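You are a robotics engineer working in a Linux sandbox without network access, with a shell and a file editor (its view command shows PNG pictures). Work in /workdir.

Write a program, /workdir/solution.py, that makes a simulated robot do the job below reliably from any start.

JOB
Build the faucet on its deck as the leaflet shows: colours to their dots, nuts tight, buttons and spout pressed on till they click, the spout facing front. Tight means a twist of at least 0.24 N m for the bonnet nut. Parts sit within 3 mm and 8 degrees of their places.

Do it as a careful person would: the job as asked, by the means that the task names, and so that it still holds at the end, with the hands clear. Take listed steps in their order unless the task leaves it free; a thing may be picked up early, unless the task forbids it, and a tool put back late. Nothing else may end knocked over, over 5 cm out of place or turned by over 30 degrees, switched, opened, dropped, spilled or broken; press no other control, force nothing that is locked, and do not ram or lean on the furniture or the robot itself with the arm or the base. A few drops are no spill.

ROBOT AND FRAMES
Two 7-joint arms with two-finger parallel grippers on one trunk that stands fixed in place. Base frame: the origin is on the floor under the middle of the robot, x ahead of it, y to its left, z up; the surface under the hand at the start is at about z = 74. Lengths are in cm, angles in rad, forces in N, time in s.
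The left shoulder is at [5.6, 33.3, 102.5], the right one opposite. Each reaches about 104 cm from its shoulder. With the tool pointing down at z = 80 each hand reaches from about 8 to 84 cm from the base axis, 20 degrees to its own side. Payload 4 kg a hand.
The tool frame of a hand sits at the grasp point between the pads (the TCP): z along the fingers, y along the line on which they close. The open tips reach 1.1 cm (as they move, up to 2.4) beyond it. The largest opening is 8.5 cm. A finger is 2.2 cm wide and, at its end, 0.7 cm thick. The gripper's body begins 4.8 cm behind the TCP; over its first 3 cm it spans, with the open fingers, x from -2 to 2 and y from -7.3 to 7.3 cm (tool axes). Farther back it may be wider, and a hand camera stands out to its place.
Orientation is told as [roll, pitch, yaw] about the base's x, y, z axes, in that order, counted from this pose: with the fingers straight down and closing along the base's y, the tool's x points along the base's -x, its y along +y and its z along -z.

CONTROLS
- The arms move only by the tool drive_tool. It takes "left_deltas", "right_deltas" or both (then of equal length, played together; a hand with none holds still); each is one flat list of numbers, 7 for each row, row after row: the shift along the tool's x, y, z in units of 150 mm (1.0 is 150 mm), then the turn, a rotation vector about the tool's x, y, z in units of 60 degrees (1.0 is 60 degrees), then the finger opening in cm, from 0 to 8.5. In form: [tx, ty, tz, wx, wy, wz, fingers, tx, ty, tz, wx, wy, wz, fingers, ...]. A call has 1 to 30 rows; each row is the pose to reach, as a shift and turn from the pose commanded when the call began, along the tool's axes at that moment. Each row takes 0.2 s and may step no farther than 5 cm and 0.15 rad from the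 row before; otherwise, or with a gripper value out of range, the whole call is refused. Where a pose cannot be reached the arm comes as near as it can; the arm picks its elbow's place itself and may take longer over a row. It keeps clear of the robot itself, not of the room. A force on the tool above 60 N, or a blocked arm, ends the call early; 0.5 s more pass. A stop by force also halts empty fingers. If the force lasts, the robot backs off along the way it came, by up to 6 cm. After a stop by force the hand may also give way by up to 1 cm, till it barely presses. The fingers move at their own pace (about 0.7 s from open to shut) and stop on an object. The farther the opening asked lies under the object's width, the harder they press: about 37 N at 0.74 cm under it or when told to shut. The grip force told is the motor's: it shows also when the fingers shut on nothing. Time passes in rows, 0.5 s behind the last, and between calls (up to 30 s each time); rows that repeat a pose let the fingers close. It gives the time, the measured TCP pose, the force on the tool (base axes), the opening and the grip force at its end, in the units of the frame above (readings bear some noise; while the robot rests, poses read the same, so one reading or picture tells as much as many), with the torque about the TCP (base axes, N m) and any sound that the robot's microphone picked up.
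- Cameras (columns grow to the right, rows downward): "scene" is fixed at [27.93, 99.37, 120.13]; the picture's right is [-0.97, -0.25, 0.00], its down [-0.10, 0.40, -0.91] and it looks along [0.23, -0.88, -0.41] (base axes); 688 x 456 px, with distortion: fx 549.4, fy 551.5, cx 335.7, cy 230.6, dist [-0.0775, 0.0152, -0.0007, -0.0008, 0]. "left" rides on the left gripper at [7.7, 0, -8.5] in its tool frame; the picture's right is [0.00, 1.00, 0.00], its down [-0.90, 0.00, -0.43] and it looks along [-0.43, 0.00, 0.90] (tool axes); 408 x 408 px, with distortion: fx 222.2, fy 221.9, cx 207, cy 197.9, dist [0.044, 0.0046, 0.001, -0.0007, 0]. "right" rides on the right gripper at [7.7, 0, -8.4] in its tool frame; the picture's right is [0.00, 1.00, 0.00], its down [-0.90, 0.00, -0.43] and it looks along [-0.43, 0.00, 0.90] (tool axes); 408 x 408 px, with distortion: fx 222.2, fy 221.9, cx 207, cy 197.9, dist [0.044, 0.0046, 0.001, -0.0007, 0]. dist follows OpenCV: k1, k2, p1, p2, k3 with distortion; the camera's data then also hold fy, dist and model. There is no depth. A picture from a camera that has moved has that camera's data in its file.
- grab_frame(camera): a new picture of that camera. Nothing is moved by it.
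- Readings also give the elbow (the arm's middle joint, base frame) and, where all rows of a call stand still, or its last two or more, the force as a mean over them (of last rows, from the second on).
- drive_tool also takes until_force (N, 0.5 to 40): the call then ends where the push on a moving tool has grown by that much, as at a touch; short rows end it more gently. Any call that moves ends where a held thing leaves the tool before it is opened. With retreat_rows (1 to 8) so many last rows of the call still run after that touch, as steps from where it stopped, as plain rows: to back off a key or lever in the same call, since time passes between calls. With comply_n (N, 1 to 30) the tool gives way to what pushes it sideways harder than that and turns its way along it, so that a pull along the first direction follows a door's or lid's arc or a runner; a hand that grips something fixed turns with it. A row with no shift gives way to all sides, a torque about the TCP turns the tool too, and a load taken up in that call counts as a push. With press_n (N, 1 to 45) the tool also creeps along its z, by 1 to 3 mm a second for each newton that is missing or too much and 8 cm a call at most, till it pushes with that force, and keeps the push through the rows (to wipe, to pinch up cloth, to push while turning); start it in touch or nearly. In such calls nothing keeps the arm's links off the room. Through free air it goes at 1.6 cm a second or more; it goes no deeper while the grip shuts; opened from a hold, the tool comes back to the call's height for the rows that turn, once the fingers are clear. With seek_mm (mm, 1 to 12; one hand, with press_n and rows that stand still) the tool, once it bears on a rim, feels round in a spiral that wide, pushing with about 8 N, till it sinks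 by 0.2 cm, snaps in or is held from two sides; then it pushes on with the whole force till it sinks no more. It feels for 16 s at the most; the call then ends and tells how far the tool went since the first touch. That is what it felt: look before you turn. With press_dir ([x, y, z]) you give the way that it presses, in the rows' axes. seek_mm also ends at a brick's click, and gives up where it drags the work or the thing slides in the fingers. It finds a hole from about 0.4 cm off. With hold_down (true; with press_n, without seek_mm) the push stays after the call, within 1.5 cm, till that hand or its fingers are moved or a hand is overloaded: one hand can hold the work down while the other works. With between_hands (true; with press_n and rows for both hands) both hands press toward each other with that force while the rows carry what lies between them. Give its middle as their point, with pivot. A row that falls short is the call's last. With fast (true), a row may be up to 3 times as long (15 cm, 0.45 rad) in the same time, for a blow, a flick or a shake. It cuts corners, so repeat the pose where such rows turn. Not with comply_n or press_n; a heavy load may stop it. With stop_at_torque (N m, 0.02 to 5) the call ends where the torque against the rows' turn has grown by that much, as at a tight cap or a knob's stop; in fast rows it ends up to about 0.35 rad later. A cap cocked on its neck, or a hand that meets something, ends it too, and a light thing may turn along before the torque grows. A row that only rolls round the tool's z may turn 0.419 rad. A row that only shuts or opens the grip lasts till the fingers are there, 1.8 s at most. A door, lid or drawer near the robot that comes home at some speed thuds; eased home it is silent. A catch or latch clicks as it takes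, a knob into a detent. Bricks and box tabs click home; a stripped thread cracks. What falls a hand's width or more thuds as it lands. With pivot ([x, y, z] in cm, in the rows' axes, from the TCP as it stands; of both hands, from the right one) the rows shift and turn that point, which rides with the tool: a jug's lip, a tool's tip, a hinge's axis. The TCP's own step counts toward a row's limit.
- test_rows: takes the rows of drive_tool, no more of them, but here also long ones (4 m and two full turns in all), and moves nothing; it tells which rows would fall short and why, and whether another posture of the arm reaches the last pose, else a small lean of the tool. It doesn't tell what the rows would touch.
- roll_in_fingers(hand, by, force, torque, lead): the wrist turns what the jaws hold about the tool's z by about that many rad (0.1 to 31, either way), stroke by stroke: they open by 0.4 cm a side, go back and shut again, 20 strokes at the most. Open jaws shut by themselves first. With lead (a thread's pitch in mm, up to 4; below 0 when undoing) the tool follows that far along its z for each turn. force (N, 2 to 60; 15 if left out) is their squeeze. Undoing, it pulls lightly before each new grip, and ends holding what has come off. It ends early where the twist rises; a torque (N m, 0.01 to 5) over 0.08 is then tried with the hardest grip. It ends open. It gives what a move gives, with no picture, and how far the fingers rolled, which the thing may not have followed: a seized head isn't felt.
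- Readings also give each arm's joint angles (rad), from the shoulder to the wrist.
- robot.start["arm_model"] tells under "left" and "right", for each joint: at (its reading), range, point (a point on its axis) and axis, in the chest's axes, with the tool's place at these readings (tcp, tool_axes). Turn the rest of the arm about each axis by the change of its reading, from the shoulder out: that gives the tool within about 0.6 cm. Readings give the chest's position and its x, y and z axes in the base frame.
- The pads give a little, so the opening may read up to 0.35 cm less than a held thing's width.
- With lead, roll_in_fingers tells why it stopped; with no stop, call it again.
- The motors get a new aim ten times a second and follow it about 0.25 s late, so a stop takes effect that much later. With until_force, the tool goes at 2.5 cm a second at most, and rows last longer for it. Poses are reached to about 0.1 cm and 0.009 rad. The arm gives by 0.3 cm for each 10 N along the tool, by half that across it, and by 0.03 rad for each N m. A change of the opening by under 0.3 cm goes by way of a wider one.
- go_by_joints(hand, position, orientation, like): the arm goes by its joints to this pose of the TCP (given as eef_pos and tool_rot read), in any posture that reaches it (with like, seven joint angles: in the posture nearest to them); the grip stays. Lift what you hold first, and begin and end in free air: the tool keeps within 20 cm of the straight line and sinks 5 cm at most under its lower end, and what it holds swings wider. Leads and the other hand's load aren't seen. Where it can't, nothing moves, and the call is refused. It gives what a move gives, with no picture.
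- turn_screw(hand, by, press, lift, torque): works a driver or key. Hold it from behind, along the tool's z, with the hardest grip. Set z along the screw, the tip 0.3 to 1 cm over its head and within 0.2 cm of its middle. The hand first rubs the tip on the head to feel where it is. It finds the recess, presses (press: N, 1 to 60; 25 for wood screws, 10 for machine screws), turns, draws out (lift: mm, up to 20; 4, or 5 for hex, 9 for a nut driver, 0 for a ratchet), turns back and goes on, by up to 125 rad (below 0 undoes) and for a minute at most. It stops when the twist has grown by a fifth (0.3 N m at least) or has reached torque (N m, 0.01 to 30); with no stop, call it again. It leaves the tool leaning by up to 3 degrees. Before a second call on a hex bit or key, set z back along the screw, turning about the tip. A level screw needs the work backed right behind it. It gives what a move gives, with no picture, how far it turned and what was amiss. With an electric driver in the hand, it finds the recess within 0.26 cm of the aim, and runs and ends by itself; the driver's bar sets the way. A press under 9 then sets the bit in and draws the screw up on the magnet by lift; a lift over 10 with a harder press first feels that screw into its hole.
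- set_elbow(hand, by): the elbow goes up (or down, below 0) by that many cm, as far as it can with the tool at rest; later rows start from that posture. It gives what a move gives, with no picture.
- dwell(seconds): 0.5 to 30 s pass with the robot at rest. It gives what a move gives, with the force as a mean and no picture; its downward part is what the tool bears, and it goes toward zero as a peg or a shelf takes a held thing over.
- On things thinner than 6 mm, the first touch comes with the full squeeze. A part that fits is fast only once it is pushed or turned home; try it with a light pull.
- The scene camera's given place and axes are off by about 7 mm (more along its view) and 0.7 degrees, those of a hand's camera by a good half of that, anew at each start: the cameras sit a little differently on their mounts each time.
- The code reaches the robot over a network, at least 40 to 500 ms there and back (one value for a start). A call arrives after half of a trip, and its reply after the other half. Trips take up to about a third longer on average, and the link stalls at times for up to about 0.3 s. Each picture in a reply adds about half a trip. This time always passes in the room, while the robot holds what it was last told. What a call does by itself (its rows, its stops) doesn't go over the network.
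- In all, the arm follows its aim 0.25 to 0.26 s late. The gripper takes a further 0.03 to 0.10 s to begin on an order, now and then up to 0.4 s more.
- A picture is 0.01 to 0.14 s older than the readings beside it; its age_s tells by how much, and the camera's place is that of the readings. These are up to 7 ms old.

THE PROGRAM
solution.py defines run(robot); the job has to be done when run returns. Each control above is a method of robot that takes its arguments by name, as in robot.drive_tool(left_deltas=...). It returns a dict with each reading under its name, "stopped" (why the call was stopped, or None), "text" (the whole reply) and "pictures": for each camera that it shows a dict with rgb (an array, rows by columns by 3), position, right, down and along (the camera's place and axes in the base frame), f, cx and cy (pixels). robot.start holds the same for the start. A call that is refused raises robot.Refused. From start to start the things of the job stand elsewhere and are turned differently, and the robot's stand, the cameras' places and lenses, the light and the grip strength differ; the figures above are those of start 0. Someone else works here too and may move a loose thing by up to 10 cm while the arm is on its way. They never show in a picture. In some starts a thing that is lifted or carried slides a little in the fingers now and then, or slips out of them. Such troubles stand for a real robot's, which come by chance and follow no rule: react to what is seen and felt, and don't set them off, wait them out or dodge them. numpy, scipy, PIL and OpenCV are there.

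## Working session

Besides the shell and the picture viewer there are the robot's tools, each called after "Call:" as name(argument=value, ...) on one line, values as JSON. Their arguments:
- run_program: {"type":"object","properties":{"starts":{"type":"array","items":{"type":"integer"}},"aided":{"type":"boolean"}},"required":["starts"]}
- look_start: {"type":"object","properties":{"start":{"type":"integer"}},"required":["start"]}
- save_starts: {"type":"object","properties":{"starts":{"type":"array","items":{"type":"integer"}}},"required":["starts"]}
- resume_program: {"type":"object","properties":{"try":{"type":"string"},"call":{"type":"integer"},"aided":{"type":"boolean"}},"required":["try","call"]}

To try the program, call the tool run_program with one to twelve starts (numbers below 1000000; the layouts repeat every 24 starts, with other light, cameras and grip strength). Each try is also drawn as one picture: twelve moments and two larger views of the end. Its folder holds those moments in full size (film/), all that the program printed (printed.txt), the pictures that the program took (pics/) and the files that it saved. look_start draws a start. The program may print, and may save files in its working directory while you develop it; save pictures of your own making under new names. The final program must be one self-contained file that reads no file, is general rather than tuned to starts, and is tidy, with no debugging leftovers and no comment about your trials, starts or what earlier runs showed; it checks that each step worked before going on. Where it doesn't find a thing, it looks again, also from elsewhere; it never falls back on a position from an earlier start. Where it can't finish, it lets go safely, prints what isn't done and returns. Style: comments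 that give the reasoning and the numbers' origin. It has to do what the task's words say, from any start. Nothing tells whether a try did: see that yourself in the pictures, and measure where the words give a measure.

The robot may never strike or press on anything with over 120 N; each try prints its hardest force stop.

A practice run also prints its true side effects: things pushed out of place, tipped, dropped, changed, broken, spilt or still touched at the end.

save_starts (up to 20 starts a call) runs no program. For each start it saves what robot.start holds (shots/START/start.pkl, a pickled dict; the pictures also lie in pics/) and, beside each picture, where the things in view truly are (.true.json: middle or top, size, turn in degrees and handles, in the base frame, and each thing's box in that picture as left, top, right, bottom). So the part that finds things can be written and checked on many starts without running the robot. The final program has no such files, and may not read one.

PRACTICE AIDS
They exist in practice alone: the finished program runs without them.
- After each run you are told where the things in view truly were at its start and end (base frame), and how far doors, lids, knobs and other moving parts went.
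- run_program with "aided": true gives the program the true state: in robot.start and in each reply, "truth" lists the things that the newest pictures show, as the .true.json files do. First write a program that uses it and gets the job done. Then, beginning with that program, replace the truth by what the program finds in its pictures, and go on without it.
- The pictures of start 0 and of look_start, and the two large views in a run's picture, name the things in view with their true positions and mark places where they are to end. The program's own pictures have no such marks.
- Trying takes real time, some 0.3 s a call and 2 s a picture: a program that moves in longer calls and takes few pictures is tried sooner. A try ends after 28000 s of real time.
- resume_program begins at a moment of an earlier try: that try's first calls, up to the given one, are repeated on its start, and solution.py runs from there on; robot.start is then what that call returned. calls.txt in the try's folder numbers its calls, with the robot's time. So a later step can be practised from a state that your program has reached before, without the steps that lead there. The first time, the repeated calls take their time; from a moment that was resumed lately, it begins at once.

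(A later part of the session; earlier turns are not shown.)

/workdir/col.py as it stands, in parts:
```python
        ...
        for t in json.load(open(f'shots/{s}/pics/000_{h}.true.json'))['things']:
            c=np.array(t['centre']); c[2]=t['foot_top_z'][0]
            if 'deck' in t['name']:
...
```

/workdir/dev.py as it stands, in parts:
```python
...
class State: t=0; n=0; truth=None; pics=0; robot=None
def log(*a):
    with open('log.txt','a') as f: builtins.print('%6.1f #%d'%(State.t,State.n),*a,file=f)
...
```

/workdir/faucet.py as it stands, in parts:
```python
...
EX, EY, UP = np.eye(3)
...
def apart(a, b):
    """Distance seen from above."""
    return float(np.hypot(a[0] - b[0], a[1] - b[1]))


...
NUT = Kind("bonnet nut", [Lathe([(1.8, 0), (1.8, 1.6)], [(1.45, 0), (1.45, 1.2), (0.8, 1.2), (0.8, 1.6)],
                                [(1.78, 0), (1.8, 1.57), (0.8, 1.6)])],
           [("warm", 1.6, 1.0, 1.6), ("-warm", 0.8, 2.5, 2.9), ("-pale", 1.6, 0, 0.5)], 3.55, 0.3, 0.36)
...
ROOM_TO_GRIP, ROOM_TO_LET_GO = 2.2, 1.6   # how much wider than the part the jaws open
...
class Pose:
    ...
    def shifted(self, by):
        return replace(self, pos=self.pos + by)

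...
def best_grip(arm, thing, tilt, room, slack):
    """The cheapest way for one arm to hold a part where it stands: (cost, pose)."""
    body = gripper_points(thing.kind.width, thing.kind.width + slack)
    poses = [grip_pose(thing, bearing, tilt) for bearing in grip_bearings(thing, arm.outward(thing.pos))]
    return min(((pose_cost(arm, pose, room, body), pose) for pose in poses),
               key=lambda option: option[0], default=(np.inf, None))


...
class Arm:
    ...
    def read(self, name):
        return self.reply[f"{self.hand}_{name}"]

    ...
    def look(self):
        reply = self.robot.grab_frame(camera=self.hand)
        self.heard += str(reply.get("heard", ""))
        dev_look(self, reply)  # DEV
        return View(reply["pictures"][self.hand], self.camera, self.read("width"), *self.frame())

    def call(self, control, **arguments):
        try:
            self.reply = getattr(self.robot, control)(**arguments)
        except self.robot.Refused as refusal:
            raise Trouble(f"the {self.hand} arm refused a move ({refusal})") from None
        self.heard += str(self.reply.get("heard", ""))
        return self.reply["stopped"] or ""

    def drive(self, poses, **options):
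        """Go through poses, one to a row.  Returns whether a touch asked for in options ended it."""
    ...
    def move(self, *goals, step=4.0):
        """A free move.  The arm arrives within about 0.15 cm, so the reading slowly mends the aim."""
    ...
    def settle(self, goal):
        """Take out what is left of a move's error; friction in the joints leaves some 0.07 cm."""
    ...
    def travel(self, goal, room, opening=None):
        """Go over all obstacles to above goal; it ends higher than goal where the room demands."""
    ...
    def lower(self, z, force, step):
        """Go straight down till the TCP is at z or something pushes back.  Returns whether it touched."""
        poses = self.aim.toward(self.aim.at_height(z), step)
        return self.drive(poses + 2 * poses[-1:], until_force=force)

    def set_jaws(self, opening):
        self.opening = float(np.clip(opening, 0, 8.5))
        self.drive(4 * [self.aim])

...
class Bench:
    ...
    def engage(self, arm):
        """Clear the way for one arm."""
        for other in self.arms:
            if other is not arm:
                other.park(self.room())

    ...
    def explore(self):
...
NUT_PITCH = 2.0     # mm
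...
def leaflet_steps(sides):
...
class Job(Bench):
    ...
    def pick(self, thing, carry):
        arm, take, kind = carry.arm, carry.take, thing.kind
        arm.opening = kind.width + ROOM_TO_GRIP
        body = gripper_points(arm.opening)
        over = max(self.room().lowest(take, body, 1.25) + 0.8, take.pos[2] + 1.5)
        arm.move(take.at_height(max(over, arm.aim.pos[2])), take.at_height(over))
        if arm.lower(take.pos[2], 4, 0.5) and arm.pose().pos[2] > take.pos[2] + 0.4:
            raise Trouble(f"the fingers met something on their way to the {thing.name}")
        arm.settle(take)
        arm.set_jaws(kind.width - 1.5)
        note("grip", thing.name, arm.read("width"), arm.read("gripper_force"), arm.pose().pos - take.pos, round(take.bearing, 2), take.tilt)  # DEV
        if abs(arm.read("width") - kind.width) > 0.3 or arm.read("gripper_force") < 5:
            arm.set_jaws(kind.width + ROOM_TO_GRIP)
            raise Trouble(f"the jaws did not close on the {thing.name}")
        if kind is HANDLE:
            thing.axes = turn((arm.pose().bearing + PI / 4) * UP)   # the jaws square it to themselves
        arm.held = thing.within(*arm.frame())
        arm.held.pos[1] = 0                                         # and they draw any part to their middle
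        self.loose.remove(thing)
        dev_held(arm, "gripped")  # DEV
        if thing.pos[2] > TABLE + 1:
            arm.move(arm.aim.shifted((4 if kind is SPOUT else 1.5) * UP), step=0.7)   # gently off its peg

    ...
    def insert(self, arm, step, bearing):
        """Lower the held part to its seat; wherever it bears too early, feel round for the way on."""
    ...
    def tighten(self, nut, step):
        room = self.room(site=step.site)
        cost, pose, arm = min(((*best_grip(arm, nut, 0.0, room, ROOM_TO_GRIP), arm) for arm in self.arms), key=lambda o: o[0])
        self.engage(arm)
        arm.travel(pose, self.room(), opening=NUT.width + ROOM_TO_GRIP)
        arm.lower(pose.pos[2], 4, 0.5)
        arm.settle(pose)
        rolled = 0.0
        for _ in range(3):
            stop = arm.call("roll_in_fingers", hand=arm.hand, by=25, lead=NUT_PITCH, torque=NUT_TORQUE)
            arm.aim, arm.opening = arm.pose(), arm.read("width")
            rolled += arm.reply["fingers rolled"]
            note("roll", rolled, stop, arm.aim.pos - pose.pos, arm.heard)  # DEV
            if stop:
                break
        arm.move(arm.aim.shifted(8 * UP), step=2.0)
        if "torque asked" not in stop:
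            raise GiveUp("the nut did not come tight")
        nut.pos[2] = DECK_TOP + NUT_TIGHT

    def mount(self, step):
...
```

View /workdir/v/l0.png

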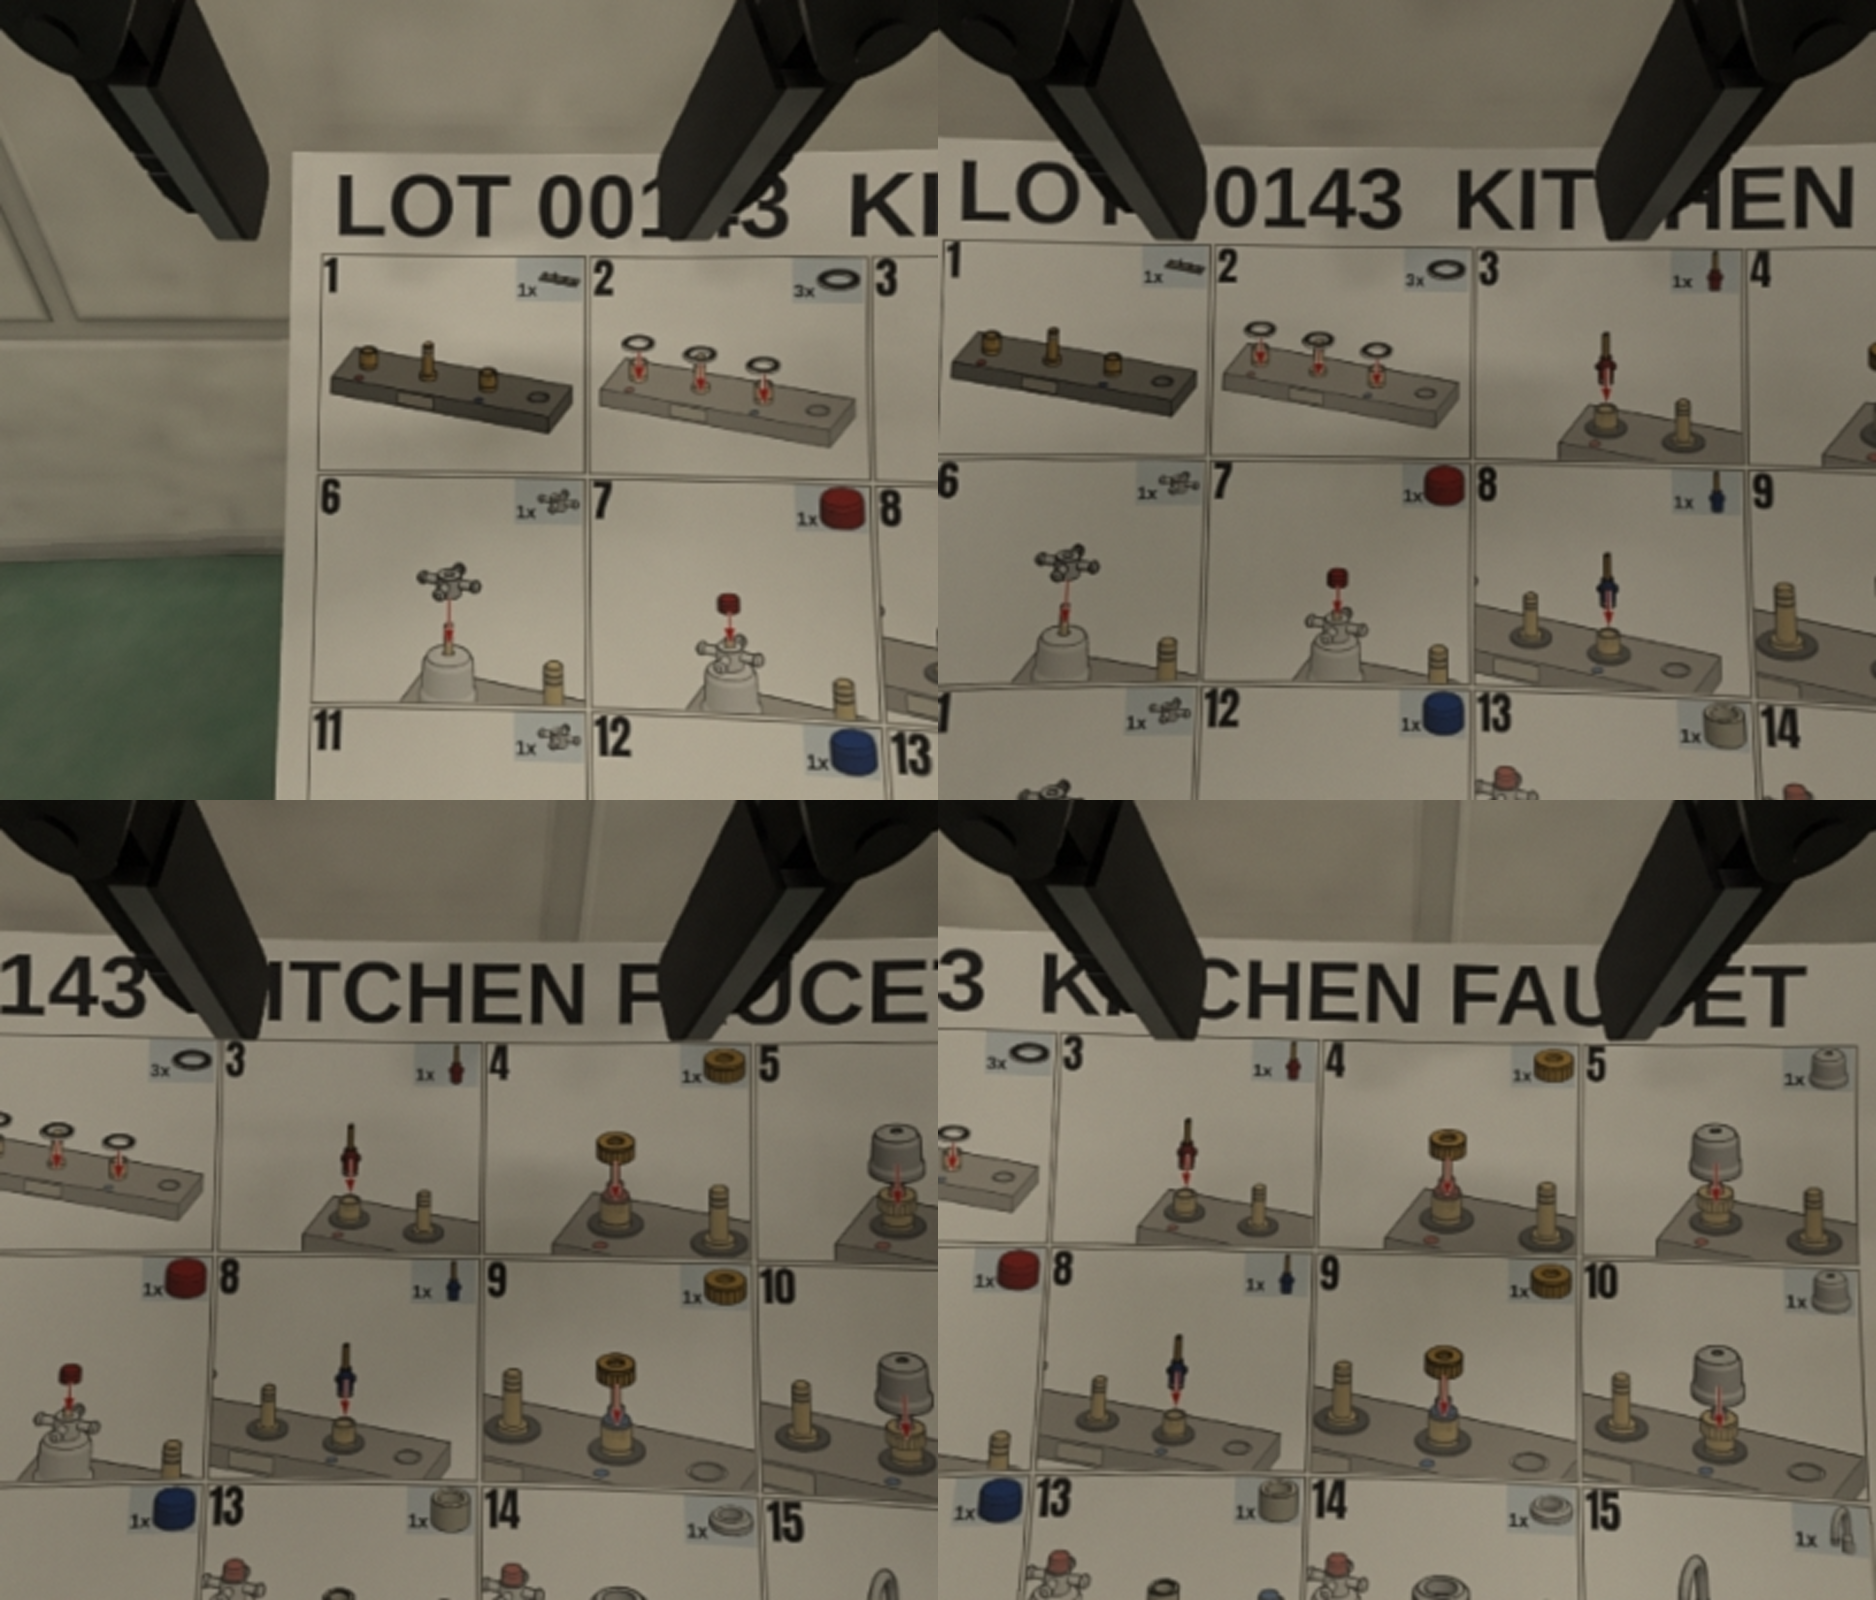

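```bash
cd /workdir && grep -h '!' runs/016_start33/log.txt | cut -c1-260 | head -24; grep -h '!' runs/016_start38/log.txt | cut -c1-260 | head -20; grep -h 'roll_' runs/015_start*/log.txt | sed 's/ j \[[^]]*\]//' | cut -c1-330 | head -30; grep -h 'grip bonnet' runs/015_start*/log.txt | cut -c1-80
```

```text
 329.5 #110 !roll time_s: 329.5  15.882
 365.5 #111 !roll time_s: 365.5 the twist at the wrist rose to the torque asked for 3.159
 377.4 #117 !turn 0 0.683 [-0.08, -0.09, 0.21] [-0.08, 0.03, 0.1] [0.06, 0.04, 0.12] [1.0, 0.3, 0.9] 23.5 
 382.9 #120 !turn 1 0.565 [-0.05, 0.06, 0.38] [0.03, 0.09, 0.09] [0.04, 0.04, 0.16] [-3.3, 0.5, 0.7] 23.5 
 388.4 #123 !turn 2 0.444 [0.04, 0.01, 0.17] [0.07, -0.07, 0.09] [0.05, -0.06, 0.21] [1.4, -0.6, 0.9] 23.9 
 393.9 #126 !turn 3 0.319 [-0.04, -0.01, 0.13] [-0.06, 0.03, 0.06] [0.04, 0.06, -0.07] [-1.5, -2.0, -0.6] 23.6 
 399.4 #129 !turn 4 0.195 [-0.02, -0.04, -0.03] [0.1, 0.0, -0.06] [0.05, 0.01, -0.08] [1.6, -0.4, 2.7] 23.6 
 404.9 #132 !turn 5 0.083 [-0.14, 0.08, 0.21] [0.06, 0.02, 0.1] [0.01, -0.03, 0.11] [-2.2, -2.7, 0.8] 23.7 
 410.4 #135 !turn 6 -0.038 [0.02, 0.02, 0.28] [0.11, -0.09, 0.12] [0.04, 0.01, 0.17] [-1.8, -1.9, 0.8] 23.9 
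 415.9 #138 !turn 7 -0.161 [-0.1, 0.02, 0.09] [-0.06, 0.01, 0.04] [0.03, -0.01, -0.02] [-2.5, -2.4, 0.4] 24.0 
 421.4 #141 !turn 8 -0.282 [0.12, -0.06, 0.0] [-0.02, 0.03, 0.09] [0.04, -0.06, -0.13] [0.2, -0.7, 0.4] 24.0 
 426.9 #144 !turn 9 -0.402 [-0.16, 0.07, 0.04] [-0.11, 0.04, -0.04] [0.17, -0.15, -0.18] [0.1, -0.6, -1.2] 23.9 
 432.5 #147 !turn 10 -0.51 [-0.01, -0.13, 0.09] [0.03, -0.14, 0.14] [-0.05, 0.19, 0.2] [-0.7, -2.0, 1.6] 23.5 
 438.0 #150 !turn 11 -0.638 [0.02, -0.07, 0.22] [0.05, -0.05, 0.12] [0.01, 0.18, 0.08] [-2.3, 1.9, -1.3] 23.7 
 443.5 #153 !turn 12 -0.762 [0.0, -0.1, 0.1] [-0.07, 0.07, 0.15] [0.01, -0.11, 0.01] [-3.4, -2.2, -0.7] 23.7 
 449.0 #156 !turn 13 -0.886 [0.03, 0.01, -0.05] [0.04, -0.06, -0.29] [0.02, -0.11, -0.25] [-3.1, -1.2, 0.2] 24.0 
 449.0 #156 !text time_s: 449.0
 309.2 #107 !roll time_s: 309.2  15.708
 336.3 #108 !roll time_s: 336.3 the twist at the wrist rose to the torque asked for 2.496
 349.8 #114 !turn 0 0.686 [-0.01, 0.01, 0.09] [0.01, 0.04, -0.06] [-0.07, 0.02, 0.08] [-1.3, -2.1, 0.6] 19.3 
 354.8 #117 !turn 1 0.564 [0.01, -0.07, -0.08] [0.05, 0.05, -0.1] [0.04, -0.01, -0.01] [1.6, 1.1, 0.3] 19.5 
 359.8 #120 !turn 2 0.449 [0.03, -0.04, 0.26] [0.04, -0.02, 0.13] [-0.06, -0.13, 0.16] [-0.6, 0.4, -0.4] 19.5 
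 364.7 #123 !turn 3 0.328 [-0.1, -0.04, 0.19] [-0.04, -0.06, 0.24] [0.13, 0.09, 0.0] [0.5, 0.2, -0.3] 19.4 
 369.6 #126 !turn 4 0.204 [-0.07, -0.03, 0.1] [-0.09, -0.05, 0.17] [-0.02, -0.04, 0.17] [0.1, -1.2, -0.4] 19.7 
 374.6 #129 !turn 5 0.082 [-0.08, -0.07, 0.11] [0.0, 0.03, 0.11] [0.16, 0.06, -0.06] [0.3, -0.1, 0.2] 19.7 
 379.5 #132 !turn 6 -0.038 [-0.04, -0.03, 0.04] [0.07, 0.0, -0.01] [0.11, 0.09, -0.11] [0.8, -0.6, 0.3] 19.3 
 384.4 #135 !turn 7 -0.15 [0.12, 0.01, 0.19] [0.09, -0.01, 0.16] [-0.01, -0.04, 0.17] [0.4, 0.2, 0.4] 20.1 
 389.4 #138 !turn 8 -0.274 [0.06, -0.02, 0.22] [-0.12, 0.0, 0.18] [-0.01, -0.02, 0.19] [0.1, -0.5, 0.0] 18.7 
 394.3 #141 !turn 9 -0.396 [0.06, 0.0, 0.09] [0.02, 0.0, 0.0] [0.13, -0.04, -0.05] [0.0, -0.7, 0.4] 19.7 
 399.2 #144 !turn 10 -0.518 [0.04, 0.02, 0.03] [0.08, 0.03, -0.05] [-0.07, -0.04, 0.01] [-0.8, 0.6, 0.7] 20.3 
 404.2 #147 !turn 11 -0.631 [-0.1, 0.04, 0.15] [-0.12, 0.05, 0.1] [0.03, -0.04, 0.16] [0.3, -0.4, 0.5] 20.0 
 409.2 #150 !turn 12 -0.755 [-0.01, -0.02, 0.26] [0.17, -0.07, 0.1] [-0.04, 0.04, -0.02] [-0.9, -0.2, 1.0] 20.1 
 414.2 #153 !turn 13 -0.872 [0.12, 0.0, 0.03] [0.02, 0.03, -0.04] [-0.16, 0.11, 0.04] [-0.7, -0.3, 1.1] 19.9 
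 414.2 #153 !text time_s: 414.2
 393.1 #159   . roll_ l 0 {'by': 25, 'lead': 2.0, 'torque': 0.36} [60.19, 17.73, 82.4] [0.005, 0.005, -0.454] F [-0.5, 0.5, 0.1] w 5.19 0.1  {'fingers rolled': 15.882, 'strokes': 6}
 429.1 #160   . roll_ l 0 {'by': 25, 'lead': 2.0, 'torque': 0.36} [60.23, 17.74, 82.31] [0.0, -0.011, 2.604] F [-0.4, 0.7, 0.3] w 5.19 0.1 the twist at the wrist rose to the torque asked for {'fingers rolled': 3.159, 'strokes': 4}
 679.0 #252   . roll_ r 0 {'by': 25, 'lead': 2.0, 'torque': 0.36} [60.48, -2.65, 82.48] [-0.007, -0.005, 0.504] F [0.0, -0.8, 0.0] w 5.32 0.1  {'fingers rolled': 15.708, 'strokes': 6}
 715.2 #253   . roll_ r 0 {'by': 25, 'lead': 2.0, 'torque': 0.36} [60.48, -2.66, 82.44] [0.003, 0.002, -2.873] F [-0.5, -0.6, 0.4] w 5.21 0.0 the twist at the wrist rose to the torque asked for {'fingers rolled': 3.142, 'strokes': 4}
 383.1 #151   . roll_ l 0 {'by': 25, 'lead': 2.0, 'torque': 0.36} [57.48, 5.74, 82.55] [-0.003, -0.01, -0.668] F [-0.5, 0.2, 0.9] w 5.31 0.1  {'fingers rolled': 15.882, 'strokes': 6}
 452.8 #152   . roll_ l 0 {'by': 25, 'lead': 2.0, 'torque': 0.36} [57.54, 5.73, 82.58] [0.005, -0.012, 2.969] F [0.2, -0.8, 0.4] w 5.25 0.1 the twist at the wrist rose to the torque asked for {'fingers rolled': 5.114, 'strokes': 8}
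 694.9 #238   . roll_ r 0 {'by': 25, 'lead': 2.0, 'torque': 0.36} [57.47, -14.68, 82.62] [0.002, -0.018, -0.009] F [-0.2, 0.2, 0.4] w 5.24 0.0  {'fingers rolled': 16.057, 'strokes': 6}
 765.1 #239   . roll_ r 0 {'by': 25, 'lead': 2.0, 'torque': 0.36} [57.5, -14.67, 82.64] [0.002, 0.005, 2.833] F [0.6, -0.2, -0.2] w 5.24 0.1 the twist at the wrist rose to the torque asked for {'fingers rolled': 6.423, 'strokes': 9}
 455.7 #168   . roll_ l 0 {'by': 25, 'lead': 2.0, 'torque': 0.36} [56.7, 5.96, 82.58] [0.0, -0.002, -0.679] F [0.3, 0.4, 0.7] w 5.4 0.0  {'fingers rolled': 15.882, 'strokes': 6}
 505.5 #169   . roll_ l 0 {'by': 25, 'lead': 2.0, 'torque': 0.36} [56.76, 6.0, 82.63] [-0.005, -0.002, 0.407] F [-0.3, -0.9, -0.5] w 5.37 0.0 the twist at the wrist rose to the torque asked for {'fingers rolled': 4.974, 'strokes': 6}
 784.6 #266   . roll_ r 0 {'by': 25, 'lead': 2.0, 'torque': 0.36} [58.08, -14.41, 82.45] [0.002, -0.009, 0.159] F [0.1, 0.0, -0.2] w 5.41 0.1  {'fingers rolled': 15.882, 'strokes': 6}
 821.3 #267   . roll_ r 0 {'by': 25, 'lead': 2.0, 'torque': 0.36} [58.14, -14.41, 82.45] [-0.003, -0.004, 2.927] F [0.4, -0.2, -0.2] w 5.41 0.1 the twist at the wrist rose to the torque asked for {'fingers rolled': 3.368, 'strokes': 4}
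 359.8 #146   . roll_ l 0 {'by': 25, 'lead': 2.0, 'torque': 0.36} [58.73, 3.72, 82.37] [0.006, -0.005, -0.679] F [0.3, 0.5, -0.1] w 5.25 0.1  {'fingers rolled': 15.882, 'strokes': 6}
 407.2 #147   . roll_ l 0 {'by': 25, 'lead': 2.0, 'torque': 0.36} [58.66, 3.85, 82.38] [-0.007, -0.004, 1.306] F [0.1, 0.3, -0.4] w 5.25 0.1 the twist at the wrist rose to the torque asked for {'fingers rolled': 4.136, 'strokes': 6}
 654.1 #235   . roll_ r 0 {'by': 25, 'lead': 2.0, 'torque': 0.36} [58.43, -16.63, 82.53] [-0.003, -0.009, 0.126] F [-0.3, 0.0, -0.9] w 5.31 0.0  {'fingers rolled': 15.882, 'strokes': 6}
 690.3 #236   . roll_ r 0 {'by': 25, 'lead': 2.0, 'torque': 0.36} [58.37, -16.59, 82.46] [0.005, 0.009, 3.035] F [-1.0, -0.4, 0.4] w 5.23 0.0 the twist at the wrist rose to the torque asked for {'fingers rolled': 3.142, 'strokes': 4}
 405.6 #157   . roll_ l 0 {'by': 25, 'lead': 2.0, 'torque': 0.36} [57.24, 7.94, 82.47] [0.003, -0.004, -0.635] F [-0.5, -0.4, -0.2] w 5.34 0.1  {'fingers rolled': 15.882, 'strokes': 6}
 465.3 #158   . roll_ l 0 {'by': 25, 'lead': 2.0, 'torque': 0.36} [57.17, 8.01, 82.38] [-0.007, -0.003, 0.208] F [0.2, 0.7, -0.5] w 5.22 0.1  {'fingers rolled': 5.306, 'strokes': 7}
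 537.2 #159   . roll_ l 0 {'by': 25, 'lead': 2.0, 'torque': 0.36} [57.17, 7.99, 82.41] [-0.002, 0.009, -2.939] F [-0.9, 0.0, -0.2] w 5.22 0.1  {'fingers rolled': 6.039, 'strokes': 9}
 366.6 #150   . roll_ l 0 {'by': 25, 'lead': 2.0, 'torque': 0.36} [58.0, 6.2, 82.38] [0.007, 0.004, -0.653] F [-0.1, -0.1, 0.0] w 5.24 0.0  {'fingers rolled': 15.882, 'strokes': 6}
 427.0 #151   . roll_ l 0 {'by': 25, 'lead': 2.0, 'torque': 0.36} [58.03, 6.23, 82.4] [0.002, -0.01, 0.78] F [-0.8, -0.8, 0.0] w 5.25 0.1 the twist at the wrist rose to the torque asked for {'fingers rolled': 5.62, 'strokes': 8}
 664.4 #243   . roll_ r 0 {'by': 25, 'lead': 2.0, 'torque': 0.36} [58.48, -14.17, 82.45] [-0.003, -0.003, 0.166] F [-0.1, 0.1, 0.3] w 5.23 0.0  {'fingers rolled': 15.882, 'strokes': 6}
 709.0 #244   . roll_ r 0 {'by': 25, 'lead': 2.0, 'torque': 0.36} [58.49, -14.19, 82.39] [0.004, -0.002, 2.939] F [-0.3, 0.0, -0.6] w 5.23 0.1 the twist at the wrist rose to the torque asked for {'fingers rolled': 3.351, 'strokes': 5}
 381.1 #165   . roll_ l 0 {'by': 25, 'lead': 2.0, 'torque': 0.36} [61.15, 2.9, 82.43] [-0.002, -0.006, -0.505] F [1.0, 0.2, 0.7] w 5.18 0.0  {'fingers rolled': 15.708, 'strokes': 6}
 417.3 #166   . roll_ l 0 {'by': 25, 'lead': 2.0, 'torque': 0.36} [61.12, 2.88, 82.39] [0.0, 0.004, 2.337] F [0.4, 0.1, 0.5] w 5.18 0.1 the twist at the wrist rose to the torque asked for {'fingers rolled': 3.351, 'strokes': 4}
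 655.2 #259   . roll_ r 0 {'by': 25, 'lead': 2.0, 'torque': 0.36} [60.94, -17.49, 82.55] [0.009, 0.009, 0.098] F [0.3, 0.2, -0.7] w 5.21 0.0  {'fingers rolled': 15.882, 'strokes': 6}
 682.1 #260   . roll_ r 0 {'by': 25, 'lead': 2.0, 'torque': 0.36} [60.88, -17.57, 82.43] [0.01, -0.002, 1.121] F [-0.5, 0.4, 0.5] w 5.21 0.0 the twist at the wrist rose to the torque asked for {'fingers rolled': 2.496, 'strokes': 3}
 362.5 #146   . roll_ l 0 {'by': 25, 'lead': 2.0, 'torque': 0.36} [59.59, 3.96, 82.44] [0.004, -0.005, -0.675] F [-0.3, 0.4, 0.6] w 5.2 0.0  {'fingers rolled': 15.882, 'strokes': 6}
 398.6 #147   . roll_ l 0 {'by': 25, 'lead': 2.0, 'torque': 0.36} [59.59, 3.96, 82.3] [-0.002, 0.005, 2.372] F [0.2, -0.6, 0.4] w 5.26 0.0 the twist at the wrist rose to the torque asked for {'fingers rolled': 3.176, 'strokes': 4}
 633.9 #238   . roll_ r 0 {'by': 25, 'lead': 2.0, 'torque': 0.36} [59.74, -16.48, 82.4] [0.009, 0.003, 0.115] F [-0.5, 0.1, 0.7] w 5.32 0.3  {'fingers rolled': 15.882, 'strokes': 6}
 303.2 #142 grip bonnet nut 3.48 33.9 [-0.01 -0.02 -0.  ] -0.17 0.0
 577.2 #235 grip bonnet nut 3.57 33.6 [-0.02 -0.02 -0.04] -0.04 0.0
 295.5 #137 grip bonnet nut 3.54 22.0 [ 0.05 -0.01  0.08] -0.27 0.0
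 596.3 #224 grip bonnet nut 3.47 21.7 [-0.04 -0.09 -0.02] -0.11 0.12
 341.9 #145 grip bonnet nut 2.09 0.1 [ 0.02 -0.01 -0.01] 1.0 0.0
 364.3 #154 grip bonnet nut 3.61 29.6 [ 0.08 -0.03  0.03] -0.23 0.0
 678.0 #249 grip bonnet nut 3.63 30.2 [ 0.06 -0.03 -0.01] 0.57 0.12
 274.6 #133 grip bonnet nut 3.52 25.8 [ 0.04 -0.01 -0.02] -0.27 0.0
 553.2 #219 grip bonnet nut 3.59 26.4 [-0.05  0.05  0.06] 0.13 0.24
 314.9 #142 grip bonnet nut 3.57 23.7 [-0.03 -0.07  0.01] -0.14 0.0
 281.7 #137 grip bonnet nut 3.51 25.3 [ 0.03  0.   -0.05] -0.24 0.0
 561.9 #224 grip bonnet nut 3.58 24.7 [-0.03 -0.02  0.04] -0.17 0.12
 288.3 #146 grip bonnet nut 3.49 32.9 [0.03 0.03 0.04] 0.24 0.0
 554.2 #242 grip bonnet nut 3.56 33.0 [-0.09  0.01  0.08] 0.08 0.24
 276.5 #133 grip bonnet nut 3.58 26.5 [0.03 0.01 0.01] -0.13 0.0
 546.0 #224 grip bonnet nut 3.53 26.8 [-0.03  0.02 -0.01] 0.54 0.12
 268.8 #133 grip bonnet nut 3.62 19.7 [-0.02 -0.01  0.01] -0.09 0.0
 562.5 #228 grip bonnet nut 3.57 19.6 [-0.01  0.04  0.02] 1.91 0.0
 299.8 #144 grip bonnet nut 3.62 24.3 [-0.02  0.04 -0.01] 0.05 0.0
 599.0 #234 grip bonnet nut 3.49 23.9 [ 0.06 -0.03 -0.  ] -0.25 0.0
```

```bash
cd /workdir && cat > wrapper_exp.py <<'EOF'
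import sys,os
sys.path.insert(0,'/workdir')
import cv2; cv2.setNumThreads(1)
import dev, faucet as F, numpy as np
from faucet import *
from dev import log
def nut(robot):
    j=F.Job(robot); j.explore(); steps=leaflet_steps(j.deck.sides); mode=[0]
    def tighten(nut,step):
        room=j.room(site=step.site)
        cost,pose,arm=min(((*best_grip(a,nut,0.0,room,ROOM_TO_GRIP),a) for a in j.arms),key=lambda o:o[0])
        j.engage(arm); arm.travel(pose,j.room(),opening=NUT.width+ROOM_TO_GRIP); arm.lower(pose.pos[2],4,0.5); arm.settle(pose)
        def yaw():
            dev.State.truth=None; arm.look()
            return [(t['yaw'],t['foot_top_z'][0]) for t in dev.State.truth or [] if 'nut' in t['name'] and apart(t['centre'],nut.pos)<2]
        log('!before',yaw())
        for by,force in ((14.5,15),(3,3),(3,3),(1,3)):
            stop=arm.call("roll_in_fingers",hand=arm.hand,by=by,lead=NUT_PITCH,force=force); arm.aim,arm.opening=arm.pose(),arm.read("width")
            log('!roll',force,stop,arm.reply['fingers rolled'],yaw())
        home=replace(pose,bearing=pose.bearing+0.5,pos=pose.pos-0.35*UP)
        if mode[0]==0:
            for under in (0.12,0.2,0.3,0.4,0.5,0.6,0.75,1.5,1.5):
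                arm.move(home); arm.settle(home); arm.set_jaws(3.55-under); g=arm.read('gripper_force')
                T=[]
                for k in range(3):
                    arm.drive([replace(arm.aim,bearing=arm.aim.bearing-0.02*i) for i in range(1,11)]); T.append(arm.read('torque')[2])
                arm.set_jaws(5.5); log('!slip',under,g,T,yaw(),arm.heard)
        else:
            for tq in (0.1,0.15,0.2,0.25,0.3,0.35,0.4,0.5):
                arm.move(home); arm.settle(home); arm.set_jaws(0); g=arm.read('gripper_force'); b=arm.pose().bearing
                for k in range(2):
                    s=arm.drive([replace(arm.aim,bearing=arm.aim.bearing-0.008*i) for i in range(1,31)],stop_at_torque=tq)
                    if s: break
                T=arm.read('torque')[2]; b-=arm.pose().bearing
                arm.set_jaws(5.5); log('!torque',tq,g,s,T,round(b,3),yaw(),arm.heard)
        mode[0]+=1
        arm.move(arm.aim.shifted(8*UP),step=2.0)
    j.tighten=tighten
    for k in (3,4,8,9): j.mount(steps[k])
def run(robot): dev.run(robot,nut)
EOF
cp wrapper_exp.py solution.py
```

```text
(no output)
```

Call:
run_program(starts=[0,38,33], aided=true)

```text
start 0: the program ran to its end; ended at 881 s after 283 calls; force stops 0; side effects: none; picture: runs/017_start0/film.png
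truly, at the start (base frame, cm): faucet display deck middle [54.9, -1.8, 78.7], turned -90.0 degrees; base gasket middle [65.1, 13.9, 75.6], turned -88.0 degrees; base gasket middle [65.4, 5.1, 75.6], turned -88.0 degrees; base gasket middle [65.7, -3.7, 75.6], turned -88.0 degrees; red cartridge middle [38.5, 15.4, 77.6], turned 116.0 degrees; valve cover middle [53.8, 53.8, 76.3], turned -70.0 degrees; cross handle middle [70.5, -25.0, 75.0], turned -90.0 degrees; blue cartridge middle [68.1, 24.3, 77.6], turned -55.0 degrees; valve cover middle [81.7, 30.5, 76.3], turned -52.0 degrees; cross handle middle [76.1, -37.2, 75.0], turned -16.0 degrees; spout flange middle [61.9, -25.5, 74.7], turned -95.0 degrees; swivel bush middle [68.9, -15.9, 75.0], turned 102.0 degrees; sprayer collar middle [42.1, -24.9, 75.5], turned -77.0 degrees; side sprayer middle [37.4, -10.2, 79.4], turned -65.0 degrees; bonnet nut middle [66.5, 35.6, 74.8], turned 73.0 degrees; red index button middle [56.9, 41.8, 74.7], turned 90.0 degrees
truly, at the end (base frame, cm): faucet display deck middle [54.9, -1.8, 78.7], turned -90.0 degrees; base gasket middle [65.1, 13.9, 75.6], turned -88.0 degrees; base gasket middle [65.4, 5.1, 75.6], turned -88.0 degrees; base gasket middle [65.7, -3.7, 75.6], turned -88.0 degrees; valve cover middle [53.8, 53.8, 76.3], turned -70.0 degrees; cross handle middle [70.5, -25.0, 75.0], turned -90.0 degrees; blue cartridge middle [54.9, -7.9, 81.8], turned -86.0 degrees; valve cover middle [81.7, 30.5, 76.3], turned -52.0 degrees; spout flange middle [61.9, -25.5, 74.7], turned -95.0 degrees; swivel bush middle [68.9, -15.9, 75.0], turned 102.0 degrees; sprayer collar middle [42.1, -24.9, 75.5], turned -77.0 degrees; side sprayer middle [37.4, -10.2, 79.4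], turned -65.0 degrees; bonnet nut middle [54.9, 12.4, 80.4], turned 27.0 degrees; red index button middle [56.9, 41.8, 74.7], turned 90.0 degrees; bonnet nut middle [54.9, -8.0, 80.4], turned 134.0 degrees; blue index button middle [74.5, 32.9, 74.7], turned 82.0 degrees

start 38: the program ran to its end; ended at 395 s after 119 calls; force stops 0; side effects: fa nut hot is still touched; picture: runs/017_start38/film.png
truly, at the start (base frame, cm): faucet display deck middle [58.3, -18.0, 78.7], turned -91.0 degrees; base gasket middle [69.8, -13.2, 75.6], turned -90.0 degrees; base gasket middle [69.8, -22.0, 75.6], turned -90.0 degrees; base gasket middle [69.9, -30.8, 75.6], turned -90.0 degrees; red cartridge middle [72.0, 7.7, 77.6], turned -61.0 degrees; valve cover middle [35.7, -7.6, 76.3], turned -90.0 degrees; cross handle middle [34.5, -46.2, 75.0], turned -38.0 degrees; blue cartridge middle [43.1, -10.3, 77.6], turned 19.0 degrees; valve cover middle [81.8, 15.8, 76.3], turned -94.0 degrees; cross handle middle [70.2, -46.3, 75.0], turned 12.0 degrees; spout flange middle [81.1, -46.0, 74.7], turned -121.0 degrees; swivel bush middle [73.8, -37.9, 75.0], turned 155.0 degrees; sprayer collar middle [46.4, -24.4, 75.5], turned -8.0 degrees; side sprayer middle [69.9, -71.5, 79.4], turned 92.0 degrees; bonnet nut middle [65.8, 11.5, 74.8], turned 111.0 degrees; red index button middle [69.1, 23.0, 74.7], turned 81.0 degrees
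truly, at the end (base frame, cm): faucet display deck middle [58.3, -18.0, 78.7], turned -91.0 degrees; base gasket middle [69.8, -13.2, 75.6], turned -90.0 degrees; base gasket middle [69.8, -22.0, 75.6], turned -90.0 degrees; base gasket middle [69.9, -30.8, 75.6], turned -90.0 degrees; red cartridge middle [58.6, -3.8, 81.8], turned -75.0 degrees; valve cover middle [35.7, -7.6, 76.3], turned -90.0 degrees; cross handle middle [34.5, -46.2, 75.0], turned -38.0 degrees; blue cartridge middle [43.1, -10.3, 77.6], turned 19.0 degrees; valve cover middle [81.8, 15.8, 76.3], turned -94.0 degrees; cross handle middle [70.2, -46.3, 75.0], turned 12.0 degrees; spout flange middle [81.1, -46.0, 74.7], turned -121.0 degrees; swivel bush middle [73.8, -37.9, 75.0], turned 155.0 degrees; sprayer collar middle [46.4, -24.4, 75.5], turned -8.0 degrees; side sprayer middle [69.9, -71.5, 79.4], turned 92.0 degrees; bonnet nut middle [58.6, -3.8, 80.4], turned 69.0 degrees; bonnet nut middle [61.2, 4.6, 74.8], turned 168.0 degrees
CRASH

start 33: the program ran to its end; ended at 425 s after 123 calls; force stops 0; side effects: fa nut hot is still touched; picture: runs/017_start33/film.png
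truly, at the start (base frame, cm): faucet display deck middle [56.5, -6.2, 78.7], turned -93.0 degrees; base gasket middle [71.1, -0.2, 75.6], turned -87.0 degrees; base gasket middle [71.5, -9.0, 75.6], turned -87.0 degrees; base gasket middle [72.0, -17.8, 75.6], turned -87.0 degrees; red cartridge middle [82.7, 35.0, 77.6], turned -27.0 degrees; valve cover middle [71.9, 44.7, 76.3], turned 167.0 degrees; cross handle middle [69.5, -32.2, 75.0], turned 87.0 degrees; blue cartridge middle [44.9, -18.0, 77.6], turned -180.0 degrees; valve cover middle [73.6, 25.7, 76.3], turned -24.0 degrees; cross handle middle [33.8, -28.5, 75.0], turned -156.0 degrees; spout flange middle [76.8, -41.0, 74.7], turned 113.0 degrees; swivel bush middle [62.6, -43.3, 75.0], turned 107.0 degrees; sprayer collar middle [45.3, -26.0, 75.5], turned -164.0 degrees; side sprayer middle [48.7, -47.9, 79.4], turned -121.0 degrees; bonnet nut middle [63.8, 25.2, 74.8], turned 87.0 degrees; red index button middle [57.8, 33.3, 74.7], turned -36.0 degrees
truly, at the end (base frame, cm): faucet display deck middle [56.5, -6.2, 78.7], turned -93.0 degrees; base gasket middle [71.1, -0.2, 75.6], turned -87.0 degrees; base gasket middle [71.5, -9.0, 75.6], turned -87.0 degrees; red cartridge middle [57.1, 8.0, 81.8], turned -55.0 degrees; cross handle middle [69.5, -32.2, 75.0], turned 87.0 degrees; blue cartridge middle [44.9, -18.0, 77.6], turned -180.0 degrees; valve cover middle [73.6, 25.7, 76.3], turned -24.0 degrees; cross handle middle [33.8, -28.5, 75.0], turned -156.0 degrees; spout flange middle [76.8, -41.0, 74.7], turned 113.0 degrees; swivel bush middle [62.6, -43.3, 75.0], turned 107.0 degrees; sprayer collar middle [45.3, -26.0, 75.5], turned -164.0 degrees; side sprayer middle [48.7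, -47.9, 79.4], turned -121.0 degrees; bonnet nut middle [57.2, 8.0, 80.4], turned 55.0 degrees; bonnet nut middle [68.3, 7.7, 74.8], turned -109.0 degrees; gooseneck spout middle [70.2, -56.1, 82.3], turned -80.0 degrees; cartridge holder middle [55.0, 21.5, 74.8], turned -90.0 degrees
CRASH
```

```bash
cd /workdir && for s in 0 38 33; do echo == $s; grep -h '!' runs/017_start$s/log.txt | cut -c1-200; tail -4 runs/017_start$s/log.txt | cut -c1-250; done
```

```text
== 0
 259.1 #108 !before [(50.0, 80.0)]
 322.0 #110 !roll 15  14.504 [(-59.0, 79.7)]
 349.3 #112 !roll 3  3.002 [(101.0, 79.6)]
 385.8 #114 !roll 3 it turns too hard, or the strokes slip, at about 0.89 N m 1.239 [(30.0, 79.6)]
 411.1 #116 !roll 3 it turns too hard, or the strokes slip, at about 0.91 N m 0.017 [(30.0, 79.6)]
 432.4 #127 !slip 0.12 5.0 [0.1, -0.01, 0.04] [(30.0, 79.6)] 
 447.0 #134 !slip 0.2 6.4 [0.02, 0.08, 0.02] [(30.0, 79.6)] 
 461.6 #141 !slip 0.3 14.3 [0.1, 0.19, 0.14] [(30.0, 79.6)] 
 476.2 #148 !slip 0.4 18.1 [0.1, 0.3, 0.15] [(30.0, 79.6)] 
 498.0 #159 !slip 0.5 21.6 [0.0, 0.32, 0.25] [(29.0, 79.6)] 
 518.5 #170 !slip 0.6 21.6 [0.06, 0.27, 0.22] [(29.0, 79.6)] 
 533.3 #177 !slip 0.75 36.0 [0.25, 0.35, 0.46] [(28.0, 79.6)] 
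 549.4 #185 !slip 1.5 37.2 [0.25, 0.37, 0.41] [(28.0, 79.6)] 
 564.2 #192 !slip 1.5 37.0 [0.3, 0.25, 0.44] [(27.0, 79.6)] 
 649.4 #232 !before []
 712.3 #234 !roll 15  14.504 []
 730.0 #236 !roll 3  3.002 []
 768.5 #238 !roll 3 it turns too hard, or the strokes slip, at about 0.68 N m 2.147 []
 796.9 #240 !roll 3 it turns too hard, or the strokes slip, at about 0.61 N m 0.838 []
 808.2 #245 !torque 0.1 36.1 True 0.2 -0.003 [] 
 816.6 #251 !torque 0.15 37.4 True -0.02 0.002 [] 
 823.8 #256 !torque 0.2 37.2 True -0.07 0.003 [] 
 830.9 #261 !torque 0.25 35.7 True 0.21 0.002 [] 
 837.7 #266 !torque 0.3 36.9 True 0.01 -0.001 [] 
 844.8 #271 !torque 0.35 36.5 True -0.05 0.004 [] 
 870.2 #277 !torque 0.4 37.4 False 0.09 0.474 [] 
 878.0 #282 !torque 0.5 35.6 True 0.05 0.002 [] 
 878.0 #281   . drive r 4  [54.89, -7.94, 82.49] [0.003, 0.0, -2.166] F [0.8, 0.2, -0.5] T [0.02, 0.01, -0.01] w 5.5 0.0 j [ 0.3  0.8 -0.3  1.4  0.2  0.9  0.3]  
 878.0 #282 !torque 0.5 35.6 True 0.05 0.002 [] 
 880.4 #283   . drive r 6  [54.8, -7.95, 90.61] [0.003, 0.0, -2.166] F [0.0, 0.1, -0.6] T [0.03, -0.04, 0.01] w 5.5 0.1 j [ 0.3  0.7 -0.3  1.3  0.2  1.1  0.3]  
 880.4 #283 END cpu 26.164764484
== 38
 241.2 #106 !before [(81.0, 80.0)]
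 304.1 #108 !roll 15  14.504 [(-33.0, 79.7)]
 321.3 #110 !roll 3  3.002 [(155.0, 79.6)]
 354.2 #112 !roll 3  3.002 [(69.0, 79.6)]
 380.3 #114 !roll 3 it turns too hard, or the strokes slip, at about 0.53 N m 0.227 [(69.0, 79.6)]
    raise self.lose()
faucet.Dropped: the part left the fingers

 394.8 #119 END cpu 23.751501764
== 33
 263.1 #111 !before [(69.0, 80.0)]
 326.6 #113 !roll 15  14.504 [(-40.0, 79.7)]
 344.3 #115 !roll 3  3.002 [(151.0, 79.6)]
 382.8 #117 !roll 3 it turns too hard, or the strokes slip, at about 0.44 N m 2.443 [(56.0, 79.6)]
 410.9 #119 !roll 3 it turns too hard, or the strokes slip, at about 0.47 N m 0.995 [(55.0, 79.6)]
    raise self.lose()
faucet.Dropped: the part left the fingers

 425.2 #123 END cpu 23.632807777
```

```bash
cd /workdir && cat > wrapper_exp.py <<'EOF'
import sys,os
sys.path.insert(0,'/workdir')
import cv2; cv2.setNumThreads(1)
import dev, faucet as F, numpy as np
from faucet import *
from dev import log
def nut(robot):
    j=F.Job(robot); j.explore(); steps=leaflet_steps(j.deck.sides); mode=[0]
    def tighten(nut,step):
        room=j.room(site=step.site)
        cost,pose,arm=min(((*best_grip(a,nut,0.0,room,ROOM_TO_GRIP),a) for a in j.arms),key=lambda o:o[0])
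        j.engage(arm); arm.travel(pose,j.room(),opening=NUT.width+ROOM_TO_GRIP); arm.lower(pose.pos[2],4,0.5); arm.settle(pose)
        def yaw(look=True):
            if look: dev.State.truth=None; arm.look()
            r=[t['yaw'] for t in dev.State.truth or [] if 'nut' in t['name'] and apart(t['centre'],nut.pos)<2]
            return r[0] if r else np.nan
        y0=yaw(); X=lambda look=True:(y0-yaw(look)+180)%360-180
        def turn_(rows,**o):
            try: return arm.drive([replace(arm.aim,bearing=arm.aim.bearing-r) for r in rows],**o)
            except Trouble as e: log('!trouble',e)
        log('!before',y0)
        for by,force in ((14.5,15),(3,15)):
            stop=arm.call("roll_in_fingers",hand=arm.hand,by=by,lead=NUT_PITCH,force=force); arm.aim,arm.opening=arm.pose(),arm.read("width")
            log('!roll',force,stop,arm.reply['fingers rolled'],X())
        home=replace(pose,bearing=pose.bearing+1.2,pos=pose.pos-0.38*UP)
        arm.move(home); arm.settle(home); x=X(); x=-80 if np.isnan(x) else x
        arm.set_jaws(0); g=arm.read('gripper_force'); b0=arm.pose().bearing
        turn_(np.linspace(0,np.radians(-x-10),14)[1:])
        for k in range(36):
            turn_([0.0125,0.025])
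            log('!step',round(np.degrees(b0-arm.pose().bearing)+x,1),X(k%4==0),arm.read('torque')[2],arm.read('width'),arm.read('gripper_force'))
        if g<27:
            for name,rows,o in (('slow',np.arange(1,31)*0.03,{}),('mid',np.arange(1,17)*0.13,{}),('mid',np.arange(1,17)*0.13,{}),('quick',np.arange(1,7)*0.4,{}),('quick',np.arange(1,7)*0.4,{}),('quick',np.arange(1,7)*0.4,{}),('fast',np.arange(1,4)*0.8,{'fast':True}),('fast',np.arange(1,4)*0.8,{'fast':True})):
                arm.set_jaws(5.5); arm.move(home); arm.settle(home); arm.set_jaws(0)
                turn_(rows,**o); T=arm.read('torque')[2]; arm.set_jaws(5.5); log('!slip',name,T,X(),arm.heard)
        arm.set_jaws(5.5)
        arm.move(arm.aim.shifted(8*UP),step=2.0)
    j.tighten=tighten
    for k in (3,4,8,9): j.mount(steps[k])
def run(robot): dev.run(robot,nut)
EOF
cp wrapper_exp.py solution.py
```

```text
(no output)
```

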